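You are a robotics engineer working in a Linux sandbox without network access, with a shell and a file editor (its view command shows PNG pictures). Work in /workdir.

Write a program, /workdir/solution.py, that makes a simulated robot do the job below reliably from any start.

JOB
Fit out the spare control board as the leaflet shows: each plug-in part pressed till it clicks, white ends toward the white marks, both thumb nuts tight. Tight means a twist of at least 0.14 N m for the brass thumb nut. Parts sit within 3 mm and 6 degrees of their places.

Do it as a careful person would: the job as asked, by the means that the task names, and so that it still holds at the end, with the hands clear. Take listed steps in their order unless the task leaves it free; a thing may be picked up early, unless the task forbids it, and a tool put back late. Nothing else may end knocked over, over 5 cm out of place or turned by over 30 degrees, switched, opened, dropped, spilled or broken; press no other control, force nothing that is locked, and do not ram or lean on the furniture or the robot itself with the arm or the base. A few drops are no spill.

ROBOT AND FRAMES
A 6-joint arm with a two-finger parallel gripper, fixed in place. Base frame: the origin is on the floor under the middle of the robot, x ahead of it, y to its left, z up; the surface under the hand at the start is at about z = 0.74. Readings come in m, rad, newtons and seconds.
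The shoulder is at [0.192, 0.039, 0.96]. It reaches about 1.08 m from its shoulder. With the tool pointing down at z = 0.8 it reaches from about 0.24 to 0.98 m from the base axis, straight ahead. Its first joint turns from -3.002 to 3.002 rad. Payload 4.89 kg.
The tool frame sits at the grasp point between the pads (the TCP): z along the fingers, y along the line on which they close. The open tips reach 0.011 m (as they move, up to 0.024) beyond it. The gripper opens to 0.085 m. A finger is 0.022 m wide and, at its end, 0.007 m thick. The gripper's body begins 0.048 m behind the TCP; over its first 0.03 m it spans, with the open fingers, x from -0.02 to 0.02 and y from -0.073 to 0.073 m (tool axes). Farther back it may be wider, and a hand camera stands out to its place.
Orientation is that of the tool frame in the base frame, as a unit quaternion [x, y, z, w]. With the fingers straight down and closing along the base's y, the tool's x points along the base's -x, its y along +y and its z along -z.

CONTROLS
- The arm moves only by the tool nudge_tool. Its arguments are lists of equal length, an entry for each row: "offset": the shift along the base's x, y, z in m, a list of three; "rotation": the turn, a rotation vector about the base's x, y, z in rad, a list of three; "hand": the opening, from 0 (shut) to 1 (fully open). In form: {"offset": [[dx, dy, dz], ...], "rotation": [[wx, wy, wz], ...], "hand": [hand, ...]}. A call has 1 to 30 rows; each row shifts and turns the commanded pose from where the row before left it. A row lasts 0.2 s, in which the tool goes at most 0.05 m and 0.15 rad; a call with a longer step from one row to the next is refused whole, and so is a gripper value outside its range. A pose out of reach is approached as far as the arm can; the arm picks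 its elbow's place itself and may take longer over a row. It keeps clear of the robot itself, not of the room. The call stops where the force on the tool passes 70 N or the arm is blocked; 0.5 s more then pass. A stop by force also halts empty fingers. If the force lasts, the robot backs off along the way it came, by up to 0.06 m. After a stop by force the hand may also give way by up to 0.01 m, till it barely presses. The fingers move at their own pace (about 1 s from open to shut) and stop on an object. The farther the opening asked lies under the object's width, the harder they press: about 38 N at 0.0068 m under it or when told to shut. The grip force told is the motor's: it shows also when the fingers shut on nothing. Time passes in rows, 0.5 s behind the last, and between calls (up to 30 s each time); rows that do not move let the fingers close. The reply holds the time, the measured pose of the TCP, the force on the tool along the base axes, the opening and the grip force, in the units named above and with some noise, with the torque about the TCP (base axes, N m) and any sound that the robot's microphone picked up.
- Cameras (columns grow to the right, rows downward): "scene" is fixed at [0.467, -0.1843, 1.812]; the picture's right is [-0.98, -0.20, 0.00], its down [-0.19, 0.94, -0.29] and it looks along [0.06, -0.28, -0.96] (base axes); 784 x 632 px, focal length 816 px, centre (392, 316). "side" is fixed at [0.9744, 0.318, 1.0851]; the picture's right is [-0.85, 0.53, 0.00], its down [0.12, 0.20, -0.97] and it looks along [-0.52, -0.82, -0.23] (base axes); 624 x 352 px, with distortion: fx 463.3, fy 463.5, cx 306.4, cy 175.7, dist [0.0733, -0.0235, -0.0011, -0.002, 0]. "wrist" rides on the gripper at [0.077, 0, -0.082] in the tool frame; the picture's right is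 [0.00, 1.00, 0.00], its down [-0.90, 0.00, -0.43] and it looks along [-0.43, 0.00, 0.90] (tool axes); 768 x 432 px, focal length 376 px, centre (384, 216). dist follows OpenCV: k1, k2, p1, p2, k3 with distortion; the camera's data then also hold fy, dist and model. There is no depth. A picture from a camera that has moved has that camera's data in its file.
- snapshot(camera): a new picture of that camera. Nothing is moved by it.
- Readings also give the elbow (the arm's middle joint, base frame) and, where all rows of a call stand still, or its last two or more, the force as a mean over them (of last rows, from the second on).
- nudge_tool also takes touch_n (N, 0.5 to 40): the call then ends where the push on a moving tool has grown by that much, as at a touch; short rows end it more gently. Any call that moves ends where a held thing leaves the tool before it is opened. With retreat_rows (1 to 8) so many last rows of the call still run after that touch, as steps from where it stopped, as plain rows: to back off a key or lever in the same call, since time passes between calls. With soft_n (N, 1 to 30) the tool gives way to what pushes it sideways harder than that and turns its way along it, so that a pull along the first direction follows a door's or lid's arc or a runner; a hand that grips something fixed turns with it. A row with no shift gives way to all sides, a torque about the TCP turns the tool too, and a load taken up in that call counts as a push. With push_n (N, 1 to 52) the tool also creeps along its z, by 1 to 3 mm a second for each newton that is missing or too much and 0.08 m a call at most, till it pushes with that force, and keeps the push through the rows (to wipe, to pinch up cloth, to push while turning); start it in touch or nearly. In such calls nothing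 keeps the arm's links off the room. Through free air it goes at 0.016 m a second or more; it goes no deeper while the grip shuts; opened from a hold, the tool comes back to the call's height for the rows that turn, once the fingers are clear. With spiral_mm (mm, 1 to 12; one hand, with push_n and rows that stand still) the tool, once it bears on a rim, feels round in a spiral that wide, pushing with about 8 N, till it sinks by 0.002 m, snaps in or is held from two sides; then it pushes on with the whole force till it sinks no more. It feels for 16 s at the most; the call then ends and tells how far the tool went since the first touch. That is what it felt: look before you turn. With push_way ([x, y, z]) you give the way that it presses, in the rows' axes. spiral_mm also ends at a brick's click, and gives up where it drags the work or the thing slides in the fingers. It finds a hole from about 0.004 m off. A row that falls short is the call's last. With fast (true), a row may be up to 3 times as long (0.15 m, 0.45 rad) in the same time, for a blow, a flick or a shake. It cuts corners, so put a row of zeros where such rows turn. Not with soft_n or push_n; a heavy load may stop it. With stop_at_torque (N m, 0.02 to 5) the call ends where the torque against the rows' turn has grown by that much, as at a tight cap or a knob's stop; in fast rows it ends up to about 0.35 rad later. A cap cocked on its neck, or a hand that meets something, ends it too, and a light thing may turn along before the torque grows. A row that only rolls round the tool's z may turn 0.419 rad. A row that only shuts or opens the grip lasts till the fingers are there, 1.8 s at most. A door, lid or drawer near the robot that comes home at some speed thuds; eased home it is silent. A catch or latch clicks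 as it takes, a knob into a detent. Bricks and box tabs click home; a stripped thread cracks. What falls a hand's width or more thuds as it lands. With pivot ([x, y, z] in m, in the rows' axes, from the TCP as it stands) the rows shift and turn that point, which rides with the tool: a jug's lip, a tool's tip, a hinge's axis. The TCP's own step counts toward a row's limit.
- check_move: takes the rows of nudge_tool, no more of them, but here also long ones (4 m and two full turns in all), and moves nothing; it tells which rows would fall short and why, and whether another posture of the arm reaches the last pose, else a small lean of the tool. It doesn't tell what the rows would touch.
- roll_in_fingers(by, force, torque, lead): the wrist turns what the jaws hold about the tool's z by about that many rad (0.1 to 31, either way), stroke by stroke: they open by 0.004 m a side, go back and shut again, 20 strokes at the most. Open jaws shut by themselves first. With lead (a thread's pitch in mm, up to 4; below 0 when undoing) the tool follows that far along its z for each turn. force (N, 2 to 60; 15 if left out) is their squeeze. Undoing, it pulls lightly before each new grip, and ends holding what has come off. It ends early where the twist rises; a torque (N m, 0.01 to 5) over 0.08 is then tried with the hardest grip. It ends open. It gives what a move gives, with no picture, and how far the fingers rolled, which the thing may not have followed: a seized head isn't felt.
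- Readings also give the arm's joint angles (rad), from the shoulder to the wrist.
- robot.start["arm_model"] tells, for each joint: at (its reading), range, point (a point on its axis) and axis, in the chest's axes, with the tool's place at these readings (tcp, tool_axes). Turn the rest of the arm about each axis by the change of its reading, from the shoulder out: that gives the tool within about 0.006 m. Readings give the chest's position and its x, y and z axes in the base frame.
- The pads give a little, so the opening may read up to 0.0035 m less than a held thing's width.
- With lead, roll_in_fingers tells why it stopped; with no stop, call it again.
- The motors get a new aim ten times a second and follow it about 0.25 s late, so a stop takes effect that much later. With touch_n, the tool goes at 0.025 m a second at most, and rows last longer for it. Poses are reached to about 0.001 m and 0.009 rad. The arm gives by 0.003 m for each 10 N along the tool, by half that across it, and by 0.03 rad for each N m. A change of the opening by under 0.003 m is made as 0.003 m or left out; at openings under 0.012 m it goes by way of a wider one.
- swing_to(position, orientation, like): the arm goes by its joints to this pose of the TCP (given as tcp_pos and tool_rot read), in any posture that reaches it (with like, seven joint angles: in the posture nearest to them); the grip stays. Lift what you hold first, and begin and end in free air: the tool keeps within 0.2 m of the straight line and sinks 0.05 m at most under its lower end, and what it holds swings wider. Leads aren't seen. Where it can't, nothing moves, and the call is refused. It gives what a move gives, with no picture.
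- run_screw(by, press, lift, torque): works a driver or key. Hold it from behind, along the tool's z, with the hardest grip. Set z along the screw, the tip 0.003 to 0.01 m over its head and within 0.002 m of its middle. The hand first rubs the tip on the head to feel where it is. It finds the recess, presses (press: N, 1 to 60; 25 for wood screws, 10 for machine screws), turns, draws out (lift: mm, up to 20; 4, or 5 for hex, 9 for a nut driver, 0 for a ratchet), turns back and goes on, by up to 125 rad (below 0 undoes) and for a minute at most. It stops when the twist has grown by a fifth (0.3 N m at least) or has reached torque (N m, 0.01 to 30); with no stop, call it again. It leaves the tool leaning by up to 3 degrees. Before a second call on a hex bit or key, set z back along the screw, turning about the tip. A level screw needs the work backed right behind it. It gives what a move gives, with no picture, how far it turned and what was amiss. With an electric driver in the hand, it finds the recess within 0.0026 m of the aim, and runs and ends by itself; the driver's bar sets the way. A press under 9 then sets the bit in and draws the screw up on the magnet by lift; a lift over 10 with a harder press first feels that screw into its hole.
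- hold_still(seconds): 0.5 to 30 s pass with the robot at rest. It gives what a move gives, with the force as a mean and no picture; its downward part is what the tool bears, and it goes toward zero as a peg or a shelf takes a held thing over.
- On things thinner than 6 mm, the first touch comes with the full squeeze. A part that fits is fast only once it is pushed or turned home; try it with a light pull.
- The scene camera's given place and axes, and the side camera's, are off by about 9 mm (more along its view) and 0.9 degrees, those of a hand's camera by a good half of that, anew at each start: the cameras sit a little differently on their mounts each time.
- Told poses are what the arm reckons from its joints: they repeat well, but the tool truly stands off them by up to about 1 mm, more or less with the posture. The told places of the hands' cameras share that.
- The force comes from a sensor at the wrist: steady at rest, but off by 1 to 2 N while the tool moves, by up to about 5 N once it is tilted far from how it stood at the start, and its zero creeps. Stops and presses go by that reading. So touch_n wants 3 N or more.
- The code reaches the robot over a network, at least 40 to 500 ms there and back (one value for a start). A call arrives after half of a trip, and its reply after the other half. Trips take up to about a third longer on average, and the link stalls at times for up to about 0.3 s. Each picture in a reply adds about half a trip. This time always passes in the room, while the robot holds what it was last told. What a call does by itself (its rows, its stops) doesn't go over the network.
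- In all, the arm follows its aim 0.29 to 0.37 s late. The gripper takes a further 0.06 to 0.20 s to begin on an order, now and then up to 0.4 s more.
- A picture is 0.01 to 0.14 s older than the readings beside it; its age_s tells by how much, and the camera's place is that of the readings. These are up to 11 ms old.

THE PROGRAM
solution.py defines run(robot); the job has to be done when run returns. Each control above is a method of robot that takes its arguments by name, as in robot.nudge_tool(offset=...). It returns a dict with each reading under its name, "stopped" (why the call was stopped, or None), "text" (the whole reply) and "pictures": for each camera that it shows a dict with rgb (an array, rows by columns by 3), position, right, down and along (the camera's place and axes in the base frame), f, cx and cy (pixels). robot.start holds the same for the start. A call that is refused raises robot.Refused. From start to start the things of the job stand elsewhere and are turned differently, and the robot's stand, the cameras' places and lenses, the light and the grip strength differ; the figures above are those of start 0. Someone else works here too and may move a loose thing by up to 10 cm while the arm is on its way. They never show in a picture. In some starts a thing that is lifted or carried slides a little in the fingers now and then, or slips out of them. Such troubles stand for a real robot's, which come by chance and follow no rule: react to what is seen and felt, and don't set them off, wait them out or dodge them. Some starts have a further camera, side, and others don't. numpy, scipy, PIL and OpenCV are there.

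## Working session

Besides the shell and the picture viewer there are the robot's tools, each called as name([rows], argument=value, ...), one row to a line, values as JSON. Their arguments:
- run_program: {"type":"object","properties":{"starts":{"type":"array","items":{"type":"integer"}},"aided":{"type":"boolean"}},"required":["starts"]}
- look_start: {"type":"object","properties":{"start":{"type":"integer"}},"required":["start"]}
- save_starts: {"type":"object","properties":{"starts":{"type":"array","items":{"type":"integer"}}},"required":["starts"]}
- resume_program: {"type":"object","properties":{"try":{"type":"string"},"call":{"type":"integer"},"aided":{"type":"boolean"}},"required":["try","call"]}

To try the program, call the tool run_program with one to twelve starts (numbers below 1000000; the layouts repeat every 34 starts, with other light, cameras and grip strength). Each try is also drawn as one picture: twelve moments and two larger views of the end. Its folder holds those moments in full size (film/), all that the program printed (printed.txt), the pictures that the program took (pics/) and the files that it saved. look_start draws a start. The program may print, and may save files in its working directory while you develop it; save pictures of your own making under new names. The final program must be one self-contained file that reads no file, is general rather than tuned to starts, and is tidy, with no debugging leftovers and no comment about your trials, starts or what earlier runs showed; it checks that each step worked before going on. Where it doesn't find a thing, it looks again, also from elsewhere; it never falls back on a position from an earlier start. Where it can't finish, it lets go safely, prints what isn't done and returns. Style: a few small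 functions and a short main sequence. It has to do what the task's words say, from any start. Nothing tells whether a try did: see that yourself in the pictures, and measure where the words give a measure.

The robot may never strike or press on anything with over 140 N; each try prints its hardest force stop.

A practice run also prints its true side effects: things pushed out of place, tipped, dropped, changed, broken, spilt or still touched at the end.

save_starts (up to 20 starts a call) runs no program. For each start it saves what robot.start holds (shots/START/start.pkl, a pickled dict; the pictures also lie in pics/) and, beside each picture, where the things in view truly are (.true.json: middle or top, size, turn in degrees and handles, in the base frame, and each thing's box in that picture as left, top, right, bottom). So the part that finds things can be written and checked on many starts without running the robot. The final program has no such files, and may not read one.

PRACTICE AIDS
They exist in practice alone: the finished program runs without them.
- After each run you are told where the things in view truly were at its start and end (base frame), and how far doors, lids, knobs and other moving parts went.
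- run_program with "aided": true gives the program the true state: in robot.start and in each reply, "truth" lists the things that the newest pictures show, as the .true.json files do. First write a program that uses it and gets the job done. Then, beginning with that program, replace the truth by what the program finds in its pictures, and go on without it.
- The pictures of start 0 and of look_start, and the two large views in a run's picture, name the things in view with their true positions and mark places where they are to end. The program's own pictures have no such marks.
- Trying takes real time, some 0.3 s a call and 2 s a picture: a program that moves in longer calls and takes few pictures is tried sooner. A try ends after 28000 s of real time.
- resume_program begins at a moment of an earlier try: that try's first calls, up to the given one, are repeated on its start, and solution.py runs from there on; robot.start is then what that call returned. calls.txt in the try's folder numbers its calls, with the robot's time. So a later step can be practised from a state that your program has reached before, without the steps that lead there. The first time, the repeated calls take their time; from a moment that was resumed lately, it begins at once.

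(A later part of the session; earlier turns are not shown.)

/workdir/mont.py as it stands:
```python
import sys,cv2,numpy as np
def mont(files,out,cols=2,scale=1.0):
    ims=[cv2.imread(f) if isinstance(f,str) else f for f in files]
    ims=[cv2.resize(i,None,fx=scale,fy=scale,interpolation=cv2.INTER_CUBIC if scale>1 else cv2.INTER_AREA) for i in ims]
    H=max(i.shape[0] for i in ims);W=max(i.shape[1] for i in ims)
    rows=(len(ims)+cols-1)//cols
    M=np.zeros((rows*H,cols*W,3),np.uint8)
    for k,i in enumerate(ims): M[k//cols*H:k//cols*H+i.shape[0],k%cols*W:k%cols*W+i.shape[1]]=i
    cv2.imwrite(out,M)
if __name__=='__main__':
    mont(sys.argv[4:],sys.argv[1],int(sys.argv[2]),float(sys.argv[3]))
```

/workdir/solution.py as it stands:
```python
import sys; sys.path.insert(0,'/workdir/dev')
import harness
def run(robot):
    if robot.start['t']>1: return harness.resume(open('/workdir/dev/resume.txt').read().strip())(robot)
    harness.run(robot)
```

```bash
cd /workdir; cat src/i_work.py
```

```text
# ---------------------------------------------------------------- handling a part

class Setback(Exception):
    """A step did not go as planned."""


def require(condition, trouble):
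    if not condition:
        raise Setback(trouble)


def on_stud(part):
    return part.kind is NUTS and any(norm((part.pose - seat)[:3, 3] / [3, 3, 8]) < 1 for seat in NUTS.seats)


def turn_nut(arm, way):
    """Screw the nut in the jaws down till it is tight (way 1) or up till it is off (way -1)."""
    for torque in (0.23, 0.23, 0.23, 0.21, 0.19, 0.17) if way > 0 else [0.6] * 9:
        arm.reply = arm.robot.roll_in_fingers(by=25 * way, force=30, torque=torque, lead=0.8 * way)
        arm.aim, arm.opening = arm.pose, arm.width
        if way > 0 and "torque asked" in (arm.reply["stopped"] or ""):
            return
        if arm.width < 24:
            require(way < 0 and arm.width > 19, "it is not on the stud")
            return arm.grip(0)
    raise Setback("it does not turn as it should")


def pick_up(bench, part, move):
    """Grip the part and lift it; gives its place in the hand as it was planned."""
    arm, ground, way = bench.arm, bench.ground(part), way_out(move.hand)
    held = inv(move.hand) @ part.pose
    arm.opening = move.opening
    require(arm.travel(shift(*way * 35) @ move.hand, bench.ground()), "the way to it is barred")
    require(track(part, arm.look(), ACROSS, bench.things(part)) < 3.5, "it does not lie where it did")
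    hand = part.pose @ inv(held)
    room = ground.room(move.hand, move.opening, 0)
    if room < 3 and ground.room(move.hand, move.opening, 2) > room - 0.5:
        require(arm.close_in(hand, way, (15, 7, 3)), "the fingers met something")
        if arm.feel(way, 6 + room):
            arm.move(shift(z=room) @ arm.aim)
        hand[2, 3] = arm.pose[2, 3]
    else:
        require(arm.close_in(hand, way, (15, 6, 2, 0)), "the fingers met something")
    miss = (inv(arm.pose) @ hand)[:3, 3] * [1, 0, 1]
    arm.grip(0)
    require(abs(arm.width - move.width) < 2.5, "the jaws did not close on it squarely")
    if on_stud(part):
        turn_nut(arm, -1)
    part.held = shift(*miss) @ held
    arm.load = apply(part.held, part.shape.corners)
    require(arm.move(shift(*way * 35) @ arm.aim, 7), "it did not come up")
    return held


def carry(bench, part, goal):
    """Bring the part over its goal; gives the view from there and how far it has slid in the fingers."""
    arm = bench.arm
    arrived = arm.travel(shift(z=20) @ goal @ inv(part.held), bench.ground(part))
    require(arrived and arm.width > 2, "it was lost on the way")
    view = arm.look()
    part.pose = arm.pose @ part.held
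    slid = track(part, view, UP_DOWN)
    part.held = inv(arm.pose) @ part.pose
    return view, slid


def release(arm, part, opening):
    part.pose, part.held, arm.load = arm.pose @ part.held, None, None
    arm.move(arm.pose)
    arm.grip(opening)
    arm.move(shift(z=40) @ arm.aim, 8)


def lower(arm, part, hand, opening):
    """Set the held part down by touch."""
    if arm.close_in(hand, Z, (12, 5)):
        arm.feel(Z, 12)
    release(arm, part, opening)


def true_seat(bench, view, seat):
    """The seat as this close view has it."""
    board = Thing(BOARD, np.eye(4))
    view.hide(view.cover + bench.parts)
    support = refine(board, [view], LEVEL, (5, 3, 2, 2))
    off = (board.pose @ seat - seat)[:3, 3]
    return shift(*off[:2] * 0.6) @ seat if support > 0.35 and norm(off) < 3 else seat


def find_slot(arm, hand):
    """Dab a fuse round its socket till it gives; dragged over the rim, it would turn in the fingers."""
    for aside in sorted(lattice(np.arange(-3, 4) * 0.9, [-1.2, 0, 1.2]), key=lambda xy: norm(xy * [1, 1.6])):
        arm.move(arm.aim @ inv(arm.pose) @ shift(*aside, 8) @ hand, 3)
        require(arm.feel(Z, 9), "it is not in the fingers")
        if arm.press(8) + arm.press(13) > 1.9:
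            return
        arm.move(shift(z=3.5) @ arm.aim)
    raise Setback("it does not find its socket")


def press_home(arm, kind, hand):
    clicks, options = arm.clicks, {}
    arm.close_in(hand, Z, (14, 10, 8))
    if kind in FUSES:
        find_slot(arm, hand)
    else:
        options["spiral_mm"] = 3
    for force in (17, 22, 30) if kind in FUSES else (22, 22, 30):
        if arm.clicks == clicks and arm.width > 2 and norm((arm.pose - hand)[:2, 3]) < 4.5:
            arm.press(force, **options)
    require(arm.clicks > clicks, "it did not click")


def lay_on_posts(arm, kind, hand):
    expected = hand[2, 3] + (0 if kind is HOODS else THREAD)
    if arm.close_in(hand, Z, (16, 13, 11.5)):
        arm.feel(Z, 15)
    if arm.pose[2, 3] > expected + 2:
        arm.press(8, spiral_mm=2.5)
    require(arm.pose[2, 3] < expected + 3, "it caught on a stud")
    require(arm.width > 2, "it fell from the fingers")


def confirm(bench, part, seat):
    """See that the part sits in the seat: at a glance where a click has told so, else from three sides."""
    part.pose = seat
    if part.kind.on_posts or track(part, bench.arm.look(), ACROSS) > 2:
        bench.parts.remove(part)
        fit = bench.inspect(part.kind, apply(seat, part.shape.centre), seat)
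        bench.parts.append(part)
        require(norm(fit.centre - apply(seat, part.shape.centre)) < 2, "it does not sit in its place")
    part.pose, part.seated = seat, True


def carry_out(bench, part, move):
    arm = bench.arm
    goal = move.goal @ pick_up(bench, part, move)
    view, slid = carry(bench, part, goal)
    if not move.to_seat:
        return lower(arm, part, goal @ inv(part.held), move.release)
    require(slid < 2.5, "it has slid in the fingers")
    hand = true_seat(bench, view, goal) @ inv(part.held)
    if part.kind.on_posts:
        lay_on_posts(arm, part.kind, hand)
    else:
        press_home(arm, part.kind, hand)
    if part.kind is NUTS:
        turn_nut(arm, 1)
    release(arm, part, max(move.release, arm.width))
    confirm(bench, part, goal)


def shove(bench, part):
    """Push or drag the part with a finger to where the jaws have more room."""
    arm = bench.arm
    stroke = plan_shove(arm, part, bench.ground(part))
    require(stroke, "the fingers find no room at it")
    arm.opening, sweep = stroke.opening, (stroke.end - stroke.start)[:3, 3]
    require(arm.travel(shift(z=30) @ stroke.start, bench.ground()), "the way to it is barred")
    require(arm.close_in(stroke.start, Z, (15, 6, 3) if stroke.on_top else (15, 6, 2, 0)), "the fingers met something")
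    if stroke.on_top:
        require(arm.feel(Z, 6), "it does not lie where it did")
        arm.move(shift(z=-2) @ arm.aim)
    arm.move(shift(*sweep) @ arm.aim, 4, touch_n=10 if stroke.on_top else 6)
    part.pose = shift(*(arm.pose - stroke.start)[:2, 3] * 0.8) @ part.pose
    arm.move(shift(*4 * Z if stroke.on_top else unit(sweep) * -2) @ arm.aim)
    arm.move(shift(z=35) @ arm.aim, 8)


def lay_down(bench, part):
    """Bring the held part to an open patch of table, so that it rests there if the hold allows it."""
    arm, ground = bench.arm, bench.ground(part)
    places = stations(arm, part, ground, np.r_[(part.kind.rests[:, None] @ part.kind.alike).reshape(-1, 4, 4),
                                               [arm.pose @ part.held]])
    hands = places @ inv(part.held)
    usable = arm.reaches(hands, ground) & (ground.room(hands, arm.width, 3) > -8)
    resting = [angle_between(place, part.kind.nearest_rest(place)) < 5 for place in places]
    hand = hands[(1000 * usable + 100 * np.array(resting) - lean(hands)).argmax()]
    if usable.any() and arm.travel(shift(z=25) @ hand, ground):
        lower(arm, part, hand, arm.width + 10)


def recover(bench, part):
    """After a setback: lay down what the hand still holds, and get the hand clear."""
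    arm = bench.arm
    if part.held is None:
        arm.grip(max(arm.opening, arm.width + 4))
        arm.move(shift(*way_out(arm.aim) * 35) @ arm.aim, 7)
    elif arm.opening == 0 and arm.width > 2:
        arm.move(shift(z=25) @ arm.pose, 5)
        if arm.width > 2:
            lay_down(bench, part)
    if part.held is not None:
        release(arm, part, arm.width + 4)


# ---------------------------------------------------------------- the job

def on_board(part):
    return not part.seated and (abs(part.centre[:2]) < [133, 86]).all()


def bring(bench, kind, seat, wanted=lambda part: not part.seated):
    """Bring a wanted part of the kind to the seat, or with no seat onto the table; says whether it got there."""
    arm, setbacks = bench.arm, 0
    for _ in range(24):
        parts = sorted((part for part in bench.parts if part.kind is kind and wanted(part)),
                       key=lambda part: norm(part.centre - arm.pose[:3, 3]))
        if not parts:
            return seat is None
        moves = ((part, plan_move(arm, part, seat, bench.ground(part), 0.5 * setbacks)) for part in parts)
        part, move = next((pair for pair in moves if pair[1]), (parts[setbacks % len(parts)], None))
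        try:
            if move is None or (setbacks % 4 == 3 and not kind.on_posts):
                shove(bench, part)
            else:
                carry_out(bench, part, move)
            setbacks = 0
        except Setback as trouble:
            print(f"{kind.name}: {trouble}")
            setbacks += 1
            recover(bench, part)
        if part.seated:
            return True
        bench.find_again(part, SURE if setbacks % 3 == 2 else LIKELY)
    return False


def fit_out(bench):
    """Work through the leaflet's steps; gives the names of the parts that are not in place."""
    for kind in KINDS:
        bring(bench, kind, None, on_board)
    undone = []
    for kind in KINDS:
        bench.find_lacking([kind], (SURVEY, 12))
        for seat in kind.seats[sum(part.seated and part.kind is kind for part in bench.parts):]:
            if (kind.on_posts and undone) or not bring(bench, kind, seat):
                undone.append(kind.name)
    return undone


def run(robot):
    arm = Arm(robot)
    bench = Bench(arm)
    if not calibrate(arm, bench.ground()):
        print("Nothing is done: the control board was not found.")
        return
    bench.take_stock()
    undone = fit_out(bench)
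    arm.move(shift(z=100) @ arm.aim)
    print("Not done: " + ", ".join(undone) if undone else "The board is fitted out.")
```

```bash
cd /workdir; cat src/a_geometry.py src/d_arm.py
```

```text
"""Fit out the control board: drivers, processor, relays, fuses, hood and thumb nuts.

Every thing is a small solid model that is fitted to the pictures. Grasps are chosen against a
height map of those models; a part that lies badly is turned over on a free patch of the table.
Lengths are in mm and angles in degrees; poses are 4x4 matrices in the frame of the board.
"""
from collections import namedtuple
from functools import cached_property, lru_cache
from itertools import product

import cv2
import numpy as np
from numpy.linalg import inv, norm
from scipy.optimize import least_squares
from scipy.spatial.transform import Rotation

X, Y, Z = np.eye(3)
RANDOM = np.random.default_rng(0)


# ---------------------------------------------------------------- geometry

def unit(vectors):
    return vectors / np.maximum(norm(vectors, axis=-1, keepdims=True), 1e-9)


def dot(a, b):
    return (a * b).sum(-1)


def ramp(values, zero, one):
    return np.clip((values - zero) / (one - zero), 0, 1)


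def pose(rotation=np.eye(3), place=np.zeros(3)):
    rotation, place = np.asarray(rotation), np.asarray(place)
    result = np.zeros(np.broadcast_shapes(rotation.shape[:-2], place.shape[:-1]) + (4, 4))
    result[..., :3, :3], result[..., :3, 3], result[..., 3, 3] = rotation, place, 1
    return result


def shift(x=0.0, y=0.0, z=0.0):
    return pose(place=np.stack(np.broadcast_arrays(x, y, z), -1))


def spin(axis, degrees):
    return pose(Rotation.from_rotvec(np.multiply.outer(degrees, axis), degrees=True).as_matrix())


def apply(poses, points):
    return points @ poses[..., :3, :3].swapaxes(-1, -2) + (
        poses[..., None, :3, 3] if poses.ndim > 2 else poses[:3, 3])


def twisted(poses, twist, pivot):
    """The poses shifted by twist[:3] and turned by twist[3:] (rad) about the pivot."""
    turn = Rotation.from_rotvec(twist[..., 3:]).as_matrix()
    return pose(turn, pivot + twist[..., :3] - dot(turn, pivot[..., None, :])) @ poses


def turn_between(a, b):
    """The rotation vector (rad) that takes the orientation of a to that of b."""
    return Rotation.from_matrix(b[..., :3, :3] @ a[..., :3, :3].swapaxes(-1, -2)).as_rotvec()


def angle_between(a, b):
    return np.degrees(norm(turn_between(a, b), axis=-1))


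def heading(vector):
    return np.degrees(np.arctan2(vector[..., 1], vector[..., 0]))


def ball_points(count):
    height = 1 - (2 * np.arange(count) + 1) / count
    around = np.arange(count) * np.pi * (3 - 5 ** 0.5)
    across = np.sqrt(1 - height ** 2)
    return np.c_[across * np.cos(around), across * np.sin(around), height]


def lattice(*axes):
    return np.stack(np.meshgrid(*axes, indexing="ij"), -1).reshape(-1, len(axes))


# ---------------------------------------------------------------- room for the hand

WALL = 380
OVERHEAD = Camera(shift(50, -50, 1e5) @ spin(X, 180), 1e5, [750, 550], [1500, 1100])


def hand_down(yaw, pitch=0.0):
    """The fingers pointing down; a positive pitch leans the hand with its camera on the high side."""
    return spin(Z, yaw) @ spin(Y, np.add(pitch, 180))


def lean(poses):
    return np.degrees(np.arccos(np.clip(-poses[..., 2, 2], -1, 1)))


@lru_cache(maxsize=None)
def hand_points(opening):
    """Points on the fingers, and coarser ones on the knuckles, the gripper's body and the camera."""
    prisms = finger_prisms(opening)
    body = [block(0, 0, 40, 130 + opening / 5, -110, -65, NONE), block(62, 0, 70, 36, -125, -62, NONE)]
    body += [disc(0, 0, 107 if z > -120 else 90, z - 15, z, NONE, 16) for z in range(-82, -190, -30)]
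    fingers = Shape(prisms[:2] + prisms[3:5], 2.6)
    coarse = Shape([prisms[2], prisms[5], *body], 14)
    return [np.r_[shape.corners, shape.edge_samples[0]] for shape in (fingers, coarse)]


class Ground:
    """The height map of some things on the bench."""

    def __init__(self, things):
        self.height = np.maximum(OVERHEAD.pose[2, 3] - OVERHEAD.render(things)[0], 0).astype(np.float32)
        self.height[:int(OVERHEAD.project(Y * WALL)[1])] = 2000
        self.widened = {}

    def heights(self, x, y, margin):
        if margin not in self.widened:
            self.widened[margin] = cv2.dilate(self.height, np.ones((2 * margin + 1,) * 2))
        left, back = np.float32(OVERHEAD.on_level(np.zeros(2), 0)[:2])
        return cv2.remap(self.widened[margin], x - left, back - y, cv2.INTER_NEAREST, borderMode=cv2.BORDER_REPLICATE)

    def under(self, points, margin=0):
        """The greatest height within the margin of each point."""
        x, y = (np.float32(points[..., i]).reshape(len(points) if points.ndim > 1 else 1, -1) for i in (0, 1))
        return self.heights(x, y, margin).reshape(points.shape[:-1])[()]

    def gap(self, poses, points, margin):
        """How far the points, carried by each of the poses, could sink before they meet the ground."""
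        points, rows = np.float32(np.c_[points, np.ones(len(points))].T), np.float32(poses).reshape(-1, 4, 4)
        gaps = np.zeros(len(rows))
        for first in range(0, len(rows), 200):
            x, y, z = (rows[first:first + 200, i] @ points for i in range(3))
            gaps[first:first + 200] = (z - self.heights(x, y, margin)).min(1)
        return gaps.reshape(poses.shape[:-2])[()]

    def room(self, poses, opening, margin):
        """How far the hand at each pose could sink before it comes too near to something."""
        fingers, body = hand_points(round(opening))
        return np.minimum(self.gap(poses, fingers, margin), self.gap(poses, body, margin + 6) - 2.5)


# ---------------------------------------------------------------- the arm

class Arm:
    """The robot, with poses in the bench's frame."""

    def __init__(self, robot):
        self.robot, self.reply = robot, robot.start
        self.base, self.mount, self.fingers = shift(z=-740), np.eye(4), np.eye(4)
        self.aim, self.opening, self.load, self.clicks = self.pose, 85, None, 0
        model = robot.start["arm_model"]
        joints = np.add(model["point"], robot.start["chest position"]) * 1000
        side, along = np.array(model["axis"][1]), np.array(model["tool_axes"][2])
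        hand = np.subtract(model["tcp"], model["point"][5]) * 1000
        self.shoulder, self.offset = joints[0], (joints[5] - joints[0]) @ side
        self.upper, self.fore = (norm(np.cross(joints[b] - joints[a], side)) for a, b in ((1, 3), (3, 4)))
        self.hand_length, self.wrist_length = hand @ along, norm(np.cross(hand, along))
        self.lens = inv(self.pose) @ View(robot.start["pictures"]["wrist"], self.base).told

    @property
    def pose(self):
        rotation = Rotation.from_quat(self.reply["tool_rot"]).as_matrix()
        return self.base @ pose(rotation, np.multiply(self.reply["tcp_pos"], 1000)) @ self.fingers

    @property
    def width(self):
        return self.reply["gripper_width"] * 1000

    def rebase(self, origin):
        self.base, self.aim = inv(origin) @ self.base, inv(origin) @ self.aim

    def posture(self, poses):
        """For tool poses: the joint angles (rad) and points along the forearm and the wrist."""
        local = inv(self.base) @ poses
        x, z = local[..., :3, 0], local[..., :3, 2]
        centre = local[..., :3, 3] - self.hand_length * z - self.shoulder
        radius = np.maximum(norm(centre[..., :2], axis=-1), self.offset)
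        pan = np.radians(heading(centre)) - np.arcsin(self.offset / radius)
        out = np.stack([np.cos(pan), np.sin(pan), 0 * pan], -1)
        side = np.cross(Z, out)
        link = unit(np.cross(z, side))
        wrist = centre - self.wrist_length * link
        ahead, up = dot(wrist, out), wrist[..., 2]
        stretch = (ahead ** 2 + up ** 2 - self.upper ** 2 - self.fore ** 2) / (2 * self.upper * self.fore)
        elbow = np.arccos(np.clip(stretch, -1, 1))
        lift = np.arctan2(ahead, up) - np.arctan2(self.fore * np.sin(elbow), self.upper + self.fore * np.cos(elbow))
        angles = [pan, lift, elbow, lift + elbow + np.arctan2(link[..., 2], dot(link, out)),
                  np.arccos(np.clip(dot(z, side), -1, 1)), np.arctan2(dot(np.cross(x, link), z), -dot(link, x))]
        bend = self.upper * (np.sin(lift)[..., None] * out + np.cos(lift)[..., None] * Z)
        cuff = wrist - self.offset * side
        points = np.stack([centre, wrist, cuff, 0.65 * cuff + 0.35 * bend], -2) + self.shoulder
        return np.stack(angles, -1), apply(self.base, points)

    def slack(self, poses, ground):
        """Roughly how many rad each pose is from a joint's stop, the robot's stand or the ground."""
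        angles, points = self.posture(poses)
        joints = np.minimum(angles - [-2.9, -0.5, 0.21, 0, 0.45, -2.95], [2.9, 1.9, 2.65, 4.3, 2.45, 2.95] - angles)
        off_stand = norm((poses - self.base)[..., :2, 3], axis=-1) - 330
        off_ground = ground.gap(pose(place=points), np.zeros((1, 3)), 60).min(-1) - 75
        return np.minimum(joints.min(-1), np.minimum(off_stand, off_ground) / 100)

    def reaches(self, poses, ground):
        return self.slack(poses, ground) > 0

    def drawn_in(self, poses):
        """The poses, brought toward the robot as far as the length of the arm demands."""
        spokes = self.posture(poses)[1][:, 2] - apply(self.base, self.shoulder)
        longest = np.sqrt(np.maximum((0.994 * (self.upper + self.fore)) ** 2 - spokes[:, 2:] ** 2, 0))
        level = spokes * [1, 1, 0]
        return pose(place=unit(level) * np.minimum(longest - norm(level, axis=1, keepdims=True), 0)) @ poses

    def follow(self, poses, **options):
        """Go through the poses, a row for each; says whether nothing stopped the hand."""
        for first in range(0, len(poses), 30):
            aims = np.array([self.aim, *poses[first:first + 30]])
            rows = inv(self.base) @ aims @ inv(self.fingers)
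            self.reply = self.robot.nudge_tool(
                offset=(np.diff(rows[:, :3, 3], axis=0) / 1000).tolist(),
                rotation=turn_between(rows[:-1], rows[1:]).tolist(),
                hand=[self.opening / 85] * (len(rows) - 1), **options)
            self.aim = aims[-1]
            self.clicks += "snap" in self.reply["text"]
            if self.reply["stopped"] or "out of reach" in self.reply["text"]:
                self.aim = self.pose
                return False
        return True

    def line(self, start, goal, step=45.0):
        count = int(max(norm((goal - start)[:3, 3]) / step, angle_between(start, goal) / 8.4)) + 1
        share = np.arange(1, count + 1)[:, None] / count
        twist = np.r_[(goal - start)[:3, 3], turn_between(start, goal)]
        return list(twisted(start, share * twist, start[:3, 3]))

    def move(self, goal, step=45.0, **options):
        return self.follow(self.line(self.aim, goal, step), **options)

    def grip(self, opening):
        self.opening = float(np.clip(opening, 0, 85))
        self.follow([self.aim] * 2)

    def close_in(self, goal, way, distances):
        """Come warily to the goal from along the way, leg by leg, making up for the joints' lag."""
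        return all(self.move(self.aim @ inv(self.pose) @ shift(*way * distance) @ goal, 3, touch_n=6)
                   for distance in distances)

    def feel(self, way, distance):
        """Sink against the way till something is touched; says whether it was."""
        return not self.move(shift(*way * -distance) @ self.aim, 1, touch_n=3.5)

    def press(self, force, **options):
        """Push straight down with that force; says how far the hand has sunk."""
        before = self.pose[2, 3]
        self.follow([self.aim] * 10, push_n=force, push_way=[0, 0, -1], **options)
        self.aim = self.pose
        return before - self.pose[2, 3]

    def crossing(self, start, goal):
        """Poses that lead round the robot from start to goal and keep the last joint off its stops."""
        ends = np.array([start, goal])
        pan, roll = self.posture(ends)[0][:, [0, 5]].T
        tilts = unit(np.cross(ends[:, :3, 2], Z)) * np.radians(lean(ends))[:, None]
        yaws = heading(-(Rotation.from_rotvec(-tilts).as_matrix() @ ends[:, :3, :3])[:, :, 0])
        yaws[1] -= 360 * np.round((np.diff(yaws) - np.degrees(np.diff(pan - roll)))[0] / 360)
        pivot = apply(self.base, self.shoulder) * [1, 1, 0]
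        spokes = ends[:, :3, 3] - pivot
        bearings = np.unwrap(np.radians(heading(spokes)))
        table = np.c_[norm(spokes[:, :2], axis=1), bearings, spokes[:, 2], yaws, tilts]
        length = max(norm(spokes[1] - spokes[0]) / 40,
                     (abs(yaws[1] - yaws[0]) + np.degrees(norm(tilts[1] - tilts[0]))) / 8.3)
        rows = np.linspace(*table, int(length) + 2)
        places = pivot + np.c_[rows[:, 0] * np.cos(rows[:, 1]), rows[:, 0] * np.sin(rows[:, 1]), rows[:, 2]]
        return self.drawn_in(pose(Rotation.from_rotvec(rows[:, 4:]).as_matrix(), places) @ hand_down(rows[:, 3]))

    def travel(self, goal, ground, headroom=30):
        """Rise, cross over and sink to the goal, as low as the ground allows."""
        start, best = self.aim, None
        for level in (0, 60, 80, 100, 125, 150, 190, 240, 300, 360):
            across = self.crossing(*(shift(z=max(level - end[2, 3], 0)) @ end for end in (start, goal)))
            room = ground.room(across, max(self.width, self.opening), 10).min()
            if self.load is not None:
                room = min(room, ground.gap(across, self.load, 15).min())
            merit = min(room, headroom) - 30 * (~self.reaches(across, ground)).mean()
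            if best is None or merit > best[0]:
                best = merit, across
            if merit >= headroom:
                break
        across = best[1]
        over = [row for a, b in zip(across, across[1:]) for row in self.line(a, b, 48)]
        return self.follow([*self.line(start, across[0], 25), *over, *self.line(across[-1], goal, 25), goal])

    def look(self):
        hand = Thing(Shape(finger_prisms(self.width), 2), self.pose)
        return View(self.robot.snapshot(camera="wrist")["pictures"]["wrist"], self.base, self.mount, [hand])
```

```bash
cd /workdir; cat src/f_parts.py src/g_bench.py
```

```text
# ---------------------------------------------------------------- kinds of parts

def grounded(shape, poses, level=0.0):
    """The poses raised or lowered till the shape stands on that level."""
    return shift(z=level - apply(poses, shape.corners)[..., 2].min(-1)) @ poses


def centred(shape, poses, places):
    return pose(poses[..., :3, :3], places - poses[..., :3, :3] @ shape.centre)


def face_grips(axis, width, low, high):
    """Tool poses whose pads cover enough of a face, and how poor a hold each of them gives."""
    low, high, tip = np.array(low), np.array(high), finger_tip(width)
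    step = 1 if high[2] - low[2] < 4 else 3
    flip, angle, aside, depth = lattice([0, 180], np.arange(0, 360, 10), np.arange(-12, 13, step),
                                        np.arange(-step, 4.6 * step, step / 2)).T
    square = pose(np.c_[np.cross(axis, Z), axis, Z], (low + high) / 2)
    grips = square @ spin(Z, flip) @ spin(Y, angle) @ shift(aside, 0, depth - tip)
    across, up = lattice(*[np.linspace(0.05, 0.95, 10)] * 2).T
    points = low + (high - low) * np.c_[across, across, up]
    local = apply(inv(grips), points)
    inside = np.minimum(11 - abs(local[..., 0]), tip - local[..., 2])
    share = ramp(inside, -0.3, 0.7)
    area = norm((high - low)[:2]) * (high - low)[2]
    off_centre = norm(share @ points / (share.sum(1, keepdims=True) + 1e-9) - points.mean(0), axis=1)
    costs = 2 * ramp(share.mean(1) * area, min(area, 200), 0) ** 2 + off_centre / 8 + (aside / 25) ** 2
    usable = (share.mean(1) * area > min(0.18 * area, 35)) & (inside.max(1) > 1.8)
    return grips[usable], np.full(usable.sum(), width), costs[usable]


class Kind:
    """A kind of part: the colours that betray it, its seats on the board, the ways it rests on a
    table, and its faces for the pads (closing axis, width and two corners). It looks alike after
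    each of its turns about z. A kind that goes on the posts is held squarely from above."""

    def __init__(self, name, shape, colours, seats, rests, faces, turns=1, on_posts=False):
        self.name, self.shape, self.colours, self.faces, self.on_posts = name, shape, colours, faces, on_posts
        self.seats = [shift(*seat) for seat in seats]
        self.rests = grounded(shape, np.array(rests))
        self.alike = spin(Z, np.arange(turns) * 360 / turns)

    @cached_property
    def grips(self):
        """Tool poses in the part's frame, their widths and their costs."""
        return [np.concatenate(column) for column in zip(*(face_grips(*face) for face in self.faces))]

    def nearest_rest(self, place):
        ups = (self.rests[:, None] @ self.alike)[..., 2, :3].reshape(-1, 3) @ place[:3, :3].T
        up = ups[ups[:, 2].argmax()]
        turn = spin(unit(np.cross(up, Z)), np.degrees(np.arccos(min(up[2], 1))))
        return centred(self.shape, turn @ place, apply(place, self.shape.centre))


DRIVERS = Kind("stepper driver", DRIVER, [PURPLE, BLACK], [(x, BACK_ROW, SEAT) for x in DRIVER_X],
               [*spin(Y, [0, 96, -96, 180]), *spin(X, [118, -93])],
               [(X, 16.6, (0, -11.3, 6), (0, 11.3, 12.7)), (Y, 22.7, (-8, 0, 6), (8, 0, 12.7))])
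PROCESSORS = Kind("processor", PROCESSOR, [BLUE, BLACK], [(PROCESSOR_X, FRONT_ROW, SEAT)],
                  spin(Y, [0, 65, -65, 88, -88, 180]),
                  [(X, 20.8, (0, -12, 6), (0, 12, 12.8)), (Y, 48.6, (-10, 0, 6), (10, 0, 12.8))])
RELAYS = Kind("relay", RELAY, [ORANGE], [(x, FRONT_ROW, SEAT) for x in RELAY_X],
              [*spin(Y, [0, 90, 180]), spin(X, 90)],
              [(X, 17, (0, -10, 6), (0, 10, 28)), (Y, 20, (-8.5, 0, 6), (8.5, 0, 28))], 2)
FUSES = [Kind(f"{COLOURS[colour]} fuse", fuse_shape(colour), [colour], [(x, FRONT_ROW, SEAT)], spin(Y, [87]),
              [(Y, 19.2, (-2.5, 0, 14.6), (2.5, 0, 18.5)), (X, 5, (0, -9, 6), (0, 9, 18.5))], 2)
         for colour, x in FUSE_X.items()]
HOODS = Kind("hood", HOOD, [TEAL], [(0, BACK_ROW, 43)], spin(Y, [0]), [(Y, 44, (-11, 0, 1), (11, 0, 13))], 2, True)
NUTS = Kind("thumb nut", NUT, [BRASS], [(x, BACK_ROW, 56) for x in POST_X], spin(Y, [0, 90, 180]),
            [(Y, 21.7, (-3, 0, 4.5), (3, 0, 13.5))], 16, True)
KINDS = [DRIVERS, PROCESSORS, RELAYS, *FUSES, HOODS, NUTS]


class Part(Thing):
    def __init__(self, kind, place):
        super().__init__(kind.shape, place)
        self.kind, self.merit, self.held, self.seated = kind, 0.0, None, False


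def fit_part(kind, views, spot, backdrop, ground, expected=None):
    """The part near the spot in the pose that best suits the views, the ground and what was expected."""
    shape, rough = kind.shape, max(3, kind.shape.radius / 15)
    evidence = [Evidence(shape, view, spot + 12 * DIRECTIONS, backdrop) for view in views]

    def search(turns, freedom, count):
        seeds = centred(shape, turns, spot + RANDOM.normal(0, rough, (len(turns), 3)))
        seeds = seeds if freedom is FREE else grounded(shape, seeds, ground.under(spot, int(shape.radius / 7)))
        stages = [(rough, 4, 40 * count), (rough / 1.5, 7, 15 * count), (1.2, 9, 4 * count), (0.6, 10, count)]
        return [Part(kind, found) for found in climb(evidence, seeds, freedom, stages)[0]]

    tumbled = search(pose(Rotation.random(2000, RANDOM).as_matrix()), FREE, 8)
    resting = [Part(kind, kind.nearest_rest(tumbled[0].pose))]
    resting += [search(spin(Z, np.arange(0, 360, 3)) @ rest, FLAT, 1)[0] for rest in kind.rests]
    resting += [] if expected is None else [Part(kind, expected)]
    fits = tumbled + resting
    merit = np.array([refine(fit, views, LEVEL if fit in resting else FREE) for fit in fits])
    poses = np.array([fit.pose for fit in fits])
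    for each in evidence:
        each.blur(0)
    on_level = np.ptp(ground.under(apply(poses, shape.edge_samples[0]), 2), axis=1) < 1
    gaps = ground.gap(poses, shape.edge_samples[0], 0)
    merit += rate(evidence, poses) + [fit in resting for fit in fits] * (0.1 + 0.4 * on_level)
    merit -= 0.3 * ramp(abs(gaps), 1.5, 3.5) + 0.5 * ramp(abs(gaps), 7, 12)
    if expected is not None:
        merit += 0.4 * ramp(angle_between(poses, expected), 25, 10)
    best = merit.argmax()
    if on_level[best] and abs(gaps[best]) < 2:
        fits[best].pose = shift(z=-gaps[best]) @ poses[best]
    colour = kind.colours[0]
    betrayed = sum((view.likeness(colour)[view.render([fits[best]])[1] == colour] > 0.1).sum() for view in views)
    fits[best].merit = merit[best] - (betrayed < 10)
    return fits[best]


# ---------------------------------------------------------------- what lies where

def raster(columns, rows):
    return [np.array([x, y, 0]) for i, y in enumerate(rows) for x in columns[::(-1) ** i]]


def cells_around(middle, half_x, half_y):
    return np.stack(np.meshgrid(np.arange(-half_x, half_x, 2), np.arange(-half_y, half_y, 2)), -1) + middle[:2]


TABLE_CELLS = cells_around(np.array([50, -30]), 540, 374)
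SURVEY = raster((-370, -185, 0, 185, 370), (-250, -70, 110))
WIDE_SURVEY = raster((-420, -240, -60, 120, 300, 480), (-330, -150, 30, 240))
SURE, LIKELY = 2.45, 1.4
UNSEEN = [Thing(Shape([block(0, 148, 900, 297, -2, 0, NONE)], 10), shift(y=140) @ spin(X, LEAFLET_LEAN)),
          Thing(Shape([block(0, 0, 1400, 1000, 0, 30, NONE)], 10), np.eye(4))]


class Bench:
    """The things on the bench, as far as they are known."""

    def __init__(self, arm):
        self.arm, self.board, self.parts = arm, Thing(BOARD, np.eye(4)), []
        self.fixtures, self.inspected = [self.board, *UNSEEN], {kind: [] for kind in KINDS}

    def things(self, without=None):
        return [thing for thing in self.fixtures + self.parts if thing is not without]

    def ground(self, without=None):
        return Ground(self.things(without))

    def lacks(self, kind):
        return sum(part.kind is kind for part in self.parts) < len(kind.seats)

    def survey(self, targets, slant=0):
        ground = self.ground()
        return [look_at(self.arm, ground, target + Z * ground.under(target).clip(10, 35), 280, slant=slant)
                for target in targets]

    def stains(self, views, colours, cells):
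        """The cells as points, and for each colour how much of each cell shows it unexplained."""
        height = self.ground().under(cells)
        points = np.dstack([cells, height + 7])
        found, seen = np.zeros((len(colours),) + height.shape), np.full(height.shape, 0.01)
        for view in views:
            depth, known = view.render(self.things())
            printed = np.isfinite(view.render([thing for thing in self.fixtures if thing.shape is LEAFLET])[0])
            pixels, distance = np.float32(view.project(points)), view.depth(points)
            nearest = np.minimum(np.minimum(depth, view.cover_depth), 1e4)
            shows = (cv2.remap(nearest, pixels, None, cv2.INTER_NEAREST) > distance - 30) & (distance > 60)
            weight = shows * (height < 70) * (100 / norm(points - view.pose[:3, 3], axis=-1)) ** 4 * 100
            seen += weight
            for layer, colour in zip(found, colours):
                akin = np.isin(known, WARM) if colour in WARM else known == colour
                explained = cv2.dilate(np.uint8(akin | printed), np.ones((9, 9)))
                fresh = (view.likeness(colour) > 0.1) & (explained == 0)
                layer += weight * cv2.remap(cv2.blur(np.float32(fresh), (3, 3)), pixels, None, cv2.INTER_LINEAR)
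        return points, dict(zip(colours, found / seen))

    def note_cloths(self, views):
        """Keep the hand well above any large green thing that no model accounts for."""
        points, stains = self.stains(views, [GREEN], TABLE_CELLS)
        cloth = cv2.GaussianBlur(stains[GREEN], (0, 0), 10) > 0.3
        for outline in cv2.findContours(np.uint8(cloth), cv2.RETR_EXTERNAL, cv2.CHAIN_APPROX_SIMPLE)[0]:
            left, top, width, depth = cv2.boundingRect(outline)
            middle = points[top + depth // 2, left + width // 2]
            if min(width, depth) > 25:
                self.fixtures.append(Thing(Shape([block(*middle[:2], 2 * width, 2 * depth, 0, 80, NONE)], 10), np.eye(4)))

    def inspect(self, kind, spot, expected=None):
        """Look closely at the spot from three sides; gives the part of that kind that fits best, if any."""
        ground, size = self.ground(), max(kind.shape.radius, 28)
        distance = max(150, 2 * size)
        views = [look_at(self.arm, ground, spot, distance)]
        points, stains = self.stains(views, kind.colours, cells_around(spot, 1.5 * size, 1.5 * size))
        nearby = [peak for peak in peaks(kind, points, stains) if norm((peak - spot)[:2]) < size]
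        if not nearby and expected is None:
            return None
        spot = nearby[0] if nearby else spot
        for _ in range(2):
            views.append(look_at(self.arm, ground, spot, distance, views, 35))
        return fit_part(kind, views, spot, self.things(), ground, expected)

    def admit(self, part, least):
        """Note a part that fits well enough, is lacking and has its place to itself."""
        if part and part.merit > least and self.lacks(part.kind):
            if all(norm(other.centre - part.centre) > 9 for other in self.parts):
                self.parts.append(part)

    def search(self, kinds, views, least=LIKELY):
        """Inspect the places where the views hint at lacking parts; doubtful finds count last."""
        finds = []
        for kind in filter(self.lacks, kinds):
            points, stains = self.stains(views, kind.colours, TABLE_CELLS)
            fresh_first = sorted(peaks(kind, points, stains),
                                 key=lambda spot: sum(norm(spot - other) < 15 for other in self.inspected[kind]))
            for spot in fresh_first[:len(kind.seats) + 4]:
                near = [part for part in self.parts + finds if norm((part.centre - spot)[:2]) < 16]
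                if self.lacks(kind) and not any(part.kind is kind for part in near):
                    self.inspected[kind].append(spot)
                    finds += filter(None, [self.inspect(kind, spot)])
                    self.admit(finds[-1] if finds else None, SURE)
        for part in sorted(finds, key=lambda part: -part.merit):
            self.admit(part, least)

    def find_lacking(self, kinds, *rounds, least=LIKELY):
        for targets, slant in (*rounds, (SURVEY, 25)):
            if any(map(self.lacks, kinds)):
                self.search(kinds, self.survey(targets, slant), least)
        if any(map(self.lacks, kinds)):
            self.search(kinds, self.survey(WIDE_SURVEY))

    def find_again(self, part, least=LIKELY):
        """Forget where the part was and look for it, first there, then round about, then everywhere."""
        self.parts.remove(part)
        spot, level = part.centre, self.ground().under(part.centre, 8)
        lying = spot[2] < level + part.shape.radius
        spot[2] = spot[2] if lying else level + 8
        self.admit(self.inspect(part.kind, spot, part.pose if lying else None), least)
        around = [spot * [1, 1, 0] + offset for offset in raster((-50, 50), (-50, 50))]
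        self.find_lacking([part.kind], (around, 0), (SURVEY, 0), least=least)

    def take_stock(self):
        views, fronts = self.survey(SURVEY), list(leaflet_views(self.arm, self.ground()))
        self.fixtures = [self.board, *find_fixtures(views, fronts, self.board)]
        self.note_cloths(views)
        plainest_first = [HOODS, PROCESSORS, RELAYS, NUTS, *FUSES, DRIVERS]
        self.search(plainest_first, views + fronts)
        self.find_lacking(plainest_first)


def peaks(kind, points, stains):
    """Where the kind's colours gather, the likeliest places first."""
    places = []
    for colour in kind.colours:
        sigma = 0.2 * kind.shape.radius
        area = cv2.GaussianBlur(stains[colour], (0, 0), sigma) * 8 * np.pi * sigma ** 2
        top = (area == cv2.dilate(area, np.ones((9, 9)))) & (area > {PURPLE: 1.5, BLACK: 40}.get(colour, 8))
        places += list(points[top][np.argsort(-area[top])])
    return places
```

```bash
cd /workdir; cat dev/harness.py dev/lib.py dev/shoves.py dev/ed.py
```

```text
import glob,time,pickle,resource,traceback,os
for _f in sorted(glob.glob('/workdir/src/?_*.py')): exec(compile(open(_f).read(),_f,'exec'))
np.set_printoptions(precision=1,suppress=True,linewidth=200)
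LOG=open('log.txt','w'); S=dict(arm=None,n=0,t0=time.time(),bench=None,truth={})
def log(*a):
    print('[%d]'%S['n'],*a,file=LOG,flush=True)
_print=print
def overlay(view,things,sc=1,crop=None,col=(0,255,0),txt=''):
    im=cv2.resize(view.rgb[...,::-1],None,fx=sc,fy=sc,interpolation=cv2.INTER_CUBIC)
    for t in things:
        p=t.shape.edges_seen(apply(inv(t.pose),view.pose[:3,3]))[0]
        for q in view.project(apply(t.pose,p)):
            if abs(q).max()<5000: cv2.circle(im,tuple(map(int,np.round((q+.5)*sc-.5))),0,col,1)
    if crop is not None: im=cv2.getRectSubPix(im,(int(crop[1]*sc),)*2,tuple(map(float,np.clip(view.project(crop[0]),0,view.size)*sc)))
    if txt: cv2.putText(im,txt,(3,13),0,.45,(0,255,255),1)
    return im
os.makedirs('ov',exist_ok=True)
def save(tag,im): cv2.imwrite('ov/%04d_%s.jpg'%(S['n'],tag),im,[cv2.IMWRITE_JPEG_QUALITY,92])
def tilt_of(P): return np.degrees(np.arccos(np.clip(P[2,2],-1,1)))
def sg(H): return '%+d'%(lean(H)*np.sign(H[2,0]+1e-6))
class Proxy:
    def __init__(s,r): s.r=r; s.start=r.start; s.Refused=r.Refused
    def __getattr__(s,name):
        def call(**k):
            rep=getattr(s.r,name)(**k); S['n']+=1
            if name!='snapshot':
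                extra=[l.split(';')[0].replace('the force on the tool changed by as much as was asked','touch') for l in rep['text'].split('\n') if l and not l.startswith(('t:','tcp_pos','tool_rot','wrist_force','torque:','gripper_w','finger_f','joint','elbow','chest','truth','mean force','stops so far','force on the tool changed'))]
                if extra: log('   ',name,'|'.join(extra)[:230],'F',np.array(rep['wrist_force']),'w %.1f'%(rep['gripper_width']*1000))
            if 'truth' in rep and name=='snapshot':
                tr=rep['truth']; S['truth']=tr['things'] if isinstance(tr,dict) else tr
            return rep
        return call
def true_near(c):
    T=[t for t in S['truth'] if max(t.get('size',[1]))<.23]
    if not T: return ''
    d=[apply(S['arm'].base,np.multiply(t['centre'],1000))-c for t in T]; i=np.argmin(norm(d,axis=1))
    return 'TRUE %s d%s tilt %s'%(T[i]['name'][:6],d[i],T[i]['tilt'])
def wrap(name,after=None,before=None,owner=None):
    f=getattr(owner,name) if owner else globals()[name]
    def g(*a,**k):
        pre=before(*a,**k) if before else None
        r=f(*a,**k)
        if after: after(r,pre,*a,**k)
        return r
    setattr(owner,name,g) if owner else globals().__setitem__(name,g)
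wrap('__init__',lambda r,p,self,arm:S.update(arm=arm,bench=self),owner=Bench)
wrap('calibrate',lambda r,p,arm,g:log('cal',r,'base',arm.base[:3,3],'fingers',arm.fingers[:3,3],'mount',arm.mount[:3,3],'cpu %d'%time.process_time()))
wrap('find_fixtures',lambda r,p,V,F,b:(log('fixtures',[(t.pose[:2,3].round().tolist(),round(heading(t.pose[:3,0]))) for t in r],'cpu %d'%time.process_time())))
wrap('note_cloths',lambda r,p,self,V:log('cloths',[(t.shape.corners.min(0),t.shape.corners.max(0)) for t in self.fixtures[4:]]),owner=Bench)
wrap('take_stock',lambda r,p,self:log('stock',len(self.parts),'cpu %d real %d rss %d'%(time.process_time(),time.time()-S['t0'],resource.getrusage(0).ru_maxrss/1e3)),owner=Bench)
os.makedirs('fits',exist_ok=True)
def a_fit(part,p,kind,views,spot,backdrop,ground,expected=None):
    log('  fit',kind.name,'at',part.centre,'tilt %d merit %.2f'%(tilt_of(part.pose),part.merit),'off %.0f'%norm(part.centre-spot),true_near(part.centre))
    save('fit',np.hstack([overlay(v,[part],1.5,(part.centre,130 if kind is not HOODS else 330)) for v in views]))
    dump_state('fits',dict(kind=KINDS.index(kind),spot=spot,expected=expected,pose=part.pose,merit=part.merit,truth=S['truth'],
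        views=[dict(jpg=cv2.imencode('.jpg',v.rgb,[cv2.IMWRITE_JPEG_QUALITY,97,cv2.IMWRITE_JPEG_SAMPLING_FACTOR,0x111111])[1],pose=v.pose,focal=v.focal,middle=v.middle,hand=v.cover[0].pose,width=v.width) for v in views]))
wrap('fit_part',a_fit)
wrap('look',lambda v,p,arm:setattr(v,'width',arm.width),owner=Arm)
wrap('inspect',lambda r,p,self,kind,spot,*a:r or log('  inspect NO',kind.name,spot),owner=Bench)
wrap('survey',lambda r,p,self,t,slant=0:log('  survey',len(t),slant),owner=Bench)
def a_plan(mv,p,arm,part,seat,g,shy):
    if mv is None: return log('PLAN',part.kind.name,part.centre,'NONE')
    goal=mv.goal@inv(mv.hand)@part.pose
    log('PLAN',part.kind.name,part.centre.round(),'tilt %d'%tilt_of(part.pose),f'pick {sg(mv.hand)} w{mv.width:.0f}+{mv.opening-mv.width:.0f} -> {sg(mv.goal)} +{mv.release-mv.width:.0f}','SEAT' if mv.to_seat else 'rest%d'%tilt_of(goal),goal[:2,3].round(),'tip',apply(inv(part.pose)@mv.hand,Z*finger_tip(mv.width)))
wrap('plan_move',a_plan)
def a_track(r,pre,thing,view,*a):
    log('  track %.1f'%r,'shift',thing.centre-pre,true_near(thing.centre)); save('track',overlay(view,[thing],2,(thing.centre,130 if thing.shape is not HOOD else 330)))
wrap('track',a_track,lambda thing,*a:thing.centre)
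wrap('true_seat',lambda r,p,b,view,seat:log('  seat shift',(r-seat)[:3,3]))
wrap('close_in',lambda r,p,arm,goal,way,d:log('  close_in',r,'miss',(arm.pose-shift(*way*d[-1])@goal)[:3,3],'%.1f deg'%angle_between(arm.pose,goal)),owner=Arm)
wrap('press',lambda r,p,arm,f,**k:k or log('  press',f,'sank %.1f'%r),owner=Arm)
wrap('grip',lambda r,p,arm,o:o==0 and log('  grip w %.1f'%arm.width,'F',np.array(arm.reply['wrist_force'])),owner=Arm)
for _n in ('press_home','lay_on_posts'):
    wrap(_n,lambda r,p,arm,*a,_n=_n:log('  ',_n,'at',(arm.pose-a[-1])[:3,3]))
wrap('plan_shove',lambda r,p,arm,part,g:log('SHOVE',part.kind.name,part.centre,r and (sg(r[0]),(r[1]-r[0])[:2,3],r[2],r[3])))
def print(*a,**k):
    if 'file' in k: return _print(*a,**k)
    log('PRINT',*a)
    if str(a[0]).startswith(('Not','The','[')): _print(*a)
_run=run
def run(robot):
    try: _run(Proxy(robot))
    except Exception: log(traceback.format_exc()); _print('CRASH',traceback.format_exc()[-300:])
    log('END cpu %d real %d rss %d'%(time.process_time(),time.time()-S['t0'],resource.getrusage(0).ru_maxrss/1e3))

NAMED=dict(BOARD=BOARD,LEAFLET=LEAFLET,MODULE_HOLDER=MODULE_HOLDER,HOOD_HOLDER=HOOD_HOLDER)
def dump_state(folder='state',extra=None):
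    b=S['bench']; os.makedirs(folder,exist_ok=True)
    fx=[(next((k for k,v in NAMED.items() if v is t.shape),None) or (t.shape.corners.min(0),t.shape.corners.max(0)),t.pose) for t in b.fixtures]
    pickle.dump(({k:v for k,v in b.arm.__dict__.items() if k not in('robot',)}|{'reply':{k:v for k,v in b.arm.reply.items() if k not in('pictures','truth')}},fx,[(KINDS.index(p.kind),p.pose,p.seated) for p in b.parts],extra),open(folder+'/%04d.pkl'%S['n'],'wb'))
def load_state(f,robot=None):
    d,fx,ps=pickle.load(open(f,'rb'))[:3]; arm=Arm.__new__(Arm); arm.clicks=0; arm.__dict__.update(d); arm.robot=robot
    if robot is not None and 'tcp_pos' in robot.start: arm.reply=robot.start
    b=Bench(arm)
    b.fixtures=[b.board]+[Thing(NAMED[n] if isinstance(n,str) else Shape([block(*(n[0]+n[1])[:2]/2,*(n[1]-n[0])[:2],n[0][2],n[1][2],NONE)],10),P) for n,P in fx[1:]]
    for k,P,s in ps: p=Part(KINDS[k],P); p.seated=s; b.parts.append(p)
    return b
wrap('plan_move',before=lambda *a:dump_state())
def resume(f,what=None):
    def go(robot):
        S['n']=int(os.path.basename(f)[:4])
        try:
            b=load_state(f,Proxy(robot)); print(what(b) if what else fit_out(b))
        except Exception: log(traceback.format_exc()); _print('CRASH',traceback.format_exc()[-300:])
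    return go
import glob,sys,pickle,json,time
sys.path.insert(0,'/workdir')
from mont import mont
for _f in sorted(glob.glob('/workdir/src/?_*.py')): exec(compile(open(_f).read(),_f,'exec'))
np.set_printoptions(precision=2,suppress=True,linewidth=170)
def overlay(view,things,sc=1,crop=None,col=(0,255,0),txt=''):
    im=cv2.resize(view.rgb[...,::-1],None,fx=sc,fy=sc,interpolation=cv2.INTER_CUBIC)
    for t in things:
        p=t.shape.edges_seen(apply(inv(t.pose),view.pose[:3,3]))[0]
        for q in view.project(apply(t.pose,p)):
            if abs(q).max()<5000: cv2.circle(im,tuple(map(int,np.round((q+.5)*sc-.5))),0,col,1)
    if crop is not None: im=cv2.getRectSubPix(im,(int(crop[1]*sc),)*2,tuple(map(float,np.clip(view.project(crop[0]),0,view.size)*sc)))
    if txt: cv2.putText(im,txt,(3,13),0,.45,(0,255,255),1)
    return im
def start(s): return pickle.load(open(f'/workdir/shots/{s}/start.pkl','rb'))
def load(s):
    d=pickle.load(open(sorted(glob.glob(f'/workdir/runs/*_start{s}/data.pkl'))[-1],'rb'))
    return d
def mkview(p,base,mount=np.eye(4)):
    v=View(dict(p,rgb=cv2.imdecode(p['png'],1)),base,mount,[Thing(Shape(finger_prisms(p['width']),2),base@p['hand'])]); v.tag=p['tag']; v.width=p['width']; v.truth=p['truth']; return v
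STARTS=[36,37,40,42,44,48,50,53,58,61,64,65]
KN={'step':DRIVERS,'proc':PROCESSORS,'oran':RELAYS,'red ':FUSES[0],'blue':FUSES[1],'yell':FUSES[2],'bras':NUTS}
def cases():
    for s,n,c,tilt,yaw,P,base,mount,fx in pickle.load(open('/workdir/dev/parts.pkl','rb')):
        yield s,n,c,tilt,yaw,(lambda:[mkview(p,base,mount) for p in P]),[Thing(BOARD,np.eye(4)),Thing(MODULE_HOLDER,fx[1]),Thing(HOOD,fx[2]),Thing(HOOD_HOLDER,fx[3])]
def tilt_of(P): return np.degrees(np.arccos(np.clip(P[2,2],-1,1)))
NAMED=dict(BOARD=BOARD,LEAFLET=LEAFLET,MODULE_HOLDER=MODULE_HOLDER,HOOD_HOLDER=HOOD_HOLDER)
def load_state(run,n,folder='state'):
    f='/workdir/runs/%s/%s/%04d.pkl'%(run,folder,n)
    d,fx,ps,*ex=pickle.load(open(f,'rb')); arm=Arm.__new__(Arm); arm.__dict__.update(d)
    b=Bench(arm); b.extra=ex and ex[0]
    b.fixtures=[b.board]+[Thing(NAMED[n] if isinstance(n,str) else Shape([block(*(n[0]+n[1])[:2]/2,*(n[1]-n[0])[:2],n[0][2],n[1][2],NONE)],10),P) for n,P in fx[1:]]
    for k,P,s in ps: p=Part(KINDS[k],P); p.seated=s; b.parts.append(p)
    return b
def near(b,x,y): return min(b.parts,key=lambda p:norm(p.centre[:2]-[x,y]))
def sg(H): return '%+d'%(lean(H)*np.sign(H[2,0]+1e-6))
def say(part,mv):
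    if mv is None: return print('NONE')
    goal=mv.goal@inv(mv.hand)@part.pose
    print('PLAN',part.kind.name,part.centre.round(),'tilt %d'%tilt_of(part.pose),f'pick {sg(mv.hand)} w{mv.width:.0f}+{mv.opening-mv.width:.0f} -> {sg(mv.goal)} +{mv.release-mv.width:.0f}','SEAT' if mv.to_seat else 'rest%d'%tilt_of(goal),goal[:2,3].round(),'tip',apply(inv(part.pose)@mv.hand,Z*finger_tip(mv.width)))
def run_views(run,first,count,cam='wrist'):
    import os
    st=sorted(glob.glob('/workdir/runs/%s/state/*.pkl'%run))[0]
    b=load_state(run,int(os.path.basename(st)[:4])); V=[]
    fs=sorted(glob.glob('/workdir/runs/%s/pics/*_%s.png'%(run,cam)),key=lambda f:int(os.path.basename(f).split('_')[0]))
    for f in fs[first:first+count]:
        p=json.load(open(f[:-3]+'json')); p['rgb']=cv2.imread(f)[...,::-1].copy()
        if cam!='wrist': V.append(View(p,b.arm.base)); continue
        v=View(p,b.arm.base,b.arm.mount); v.hide([Thing(Shape(finger_prisms(85),2),v.told@inv(b.arm.lens))]); V.append(v)
    return b,V
def fit_views(b):
    V=[]
    for d in b.extra['views']:
        v=View.__new__(View); v.rgb=cv2.imdecode(d['jpg'],1); Camera.__init__(v,d['pose'],d['focal'],d['middle'],v.rgb.shape[1::-1]); v.hide([Thing(Shape(finger_prisms(d['width']),2),d['hand'])]); V.append(v)
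    return V
exec(open('/workdir/dev/lib.py').read())
for run,n,x,y in [('027_start25',445,-238,230),('027_start25',459,-233,234),('026_start30',361,-250,277),('026_start30',376,-264,284),('026_start30',399,-304,276),('026_start30',414,-322,257),('022_start24',435,-278,195),('022_start11',352,-268,214),('025_start24',755,150,27),('026_start20',578,136,80),('027_start0',454,167,37),('027_start13',476,144,-68),('027_start26',532,140,-51),('022_start8',493,139,80),('022_start19',543,121,99),('027_start15',333,-165,-77)]:
    b=load_state(run,n); part=near(b,x,y); g=b.ground(part)
    for i in range(2):
        t=time.time(); A=handy_attitudes(b.arm,part,g); r=plan_shove(b.arm,part,g)
        print(run,n,part.kind.name,part.centre.round(),len(A),r and ('lean %d'%lean(r[0]),(r[1]-r[0])[:2,3].round(),r[2],r[3],'tip z %.1f'%apply(r[0],hand_points(r[2])[0])[:,2].min()),'%.1fs'%(time.time()-t))
def sub(f,a,b):
    f='/workdir/src/'+f if not f.startswith('/') else f
    s=open(f).read(); assert s.count(a)>=1,(f,a); open(f,'w').write(s.replace(a,b,1))
```

```bash
cd /workdir; cat src/?_*.py > solution.py; python3 -c "import ast;ast.parse(open('solution.py').read())"; wc solution.py; awk 'length>120' solution.py | wc -l; python3 -m pyflakes solution.py 2>&1 | head; cat dev/sum.py
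```

```text
 1584  9892 79844 solution.py
4
python3.13: No module named pyflakes
import sys,glob,re,collections
for d in sorted(glob.glob('/workdir/runs/%s_start*'%sys.argv[1]),key=lambda d:int(d.split('start')[-1])):
    L=open(d+'/log.txt').read().split('\n')
    print(d.split('/')[-1],[l for l in L if 'END' in l],'plans',sum('PLAN' in l for l in L),'surveys',sum(' survey ' in l for l in L),'shoves',sum('SHOVE' in l for l in L))
    print('    ','; '.join(l.replace('PRINT ','') for l in L if 'PRINT' in l)[:900])
    for l in L:
        m=re.search(r'fit (.*) at .* tilt (\d+) merit (\S+) .*TRUE (.{6}) d\[(.*)\] tilt (\d+)',l)
        if m and float(m[3])>1.4 and (max(abs(float(x)) for x in m[5].split())>2.5 or abs(int(m[2])-int(m[6]))>8): print('     MISFIT',re.sub(' +',' ',l))
        if re.search('crack|Traceback|Error|blocked|passe[sd] 70|out of reach',l): print('     !!',l[:200])
```

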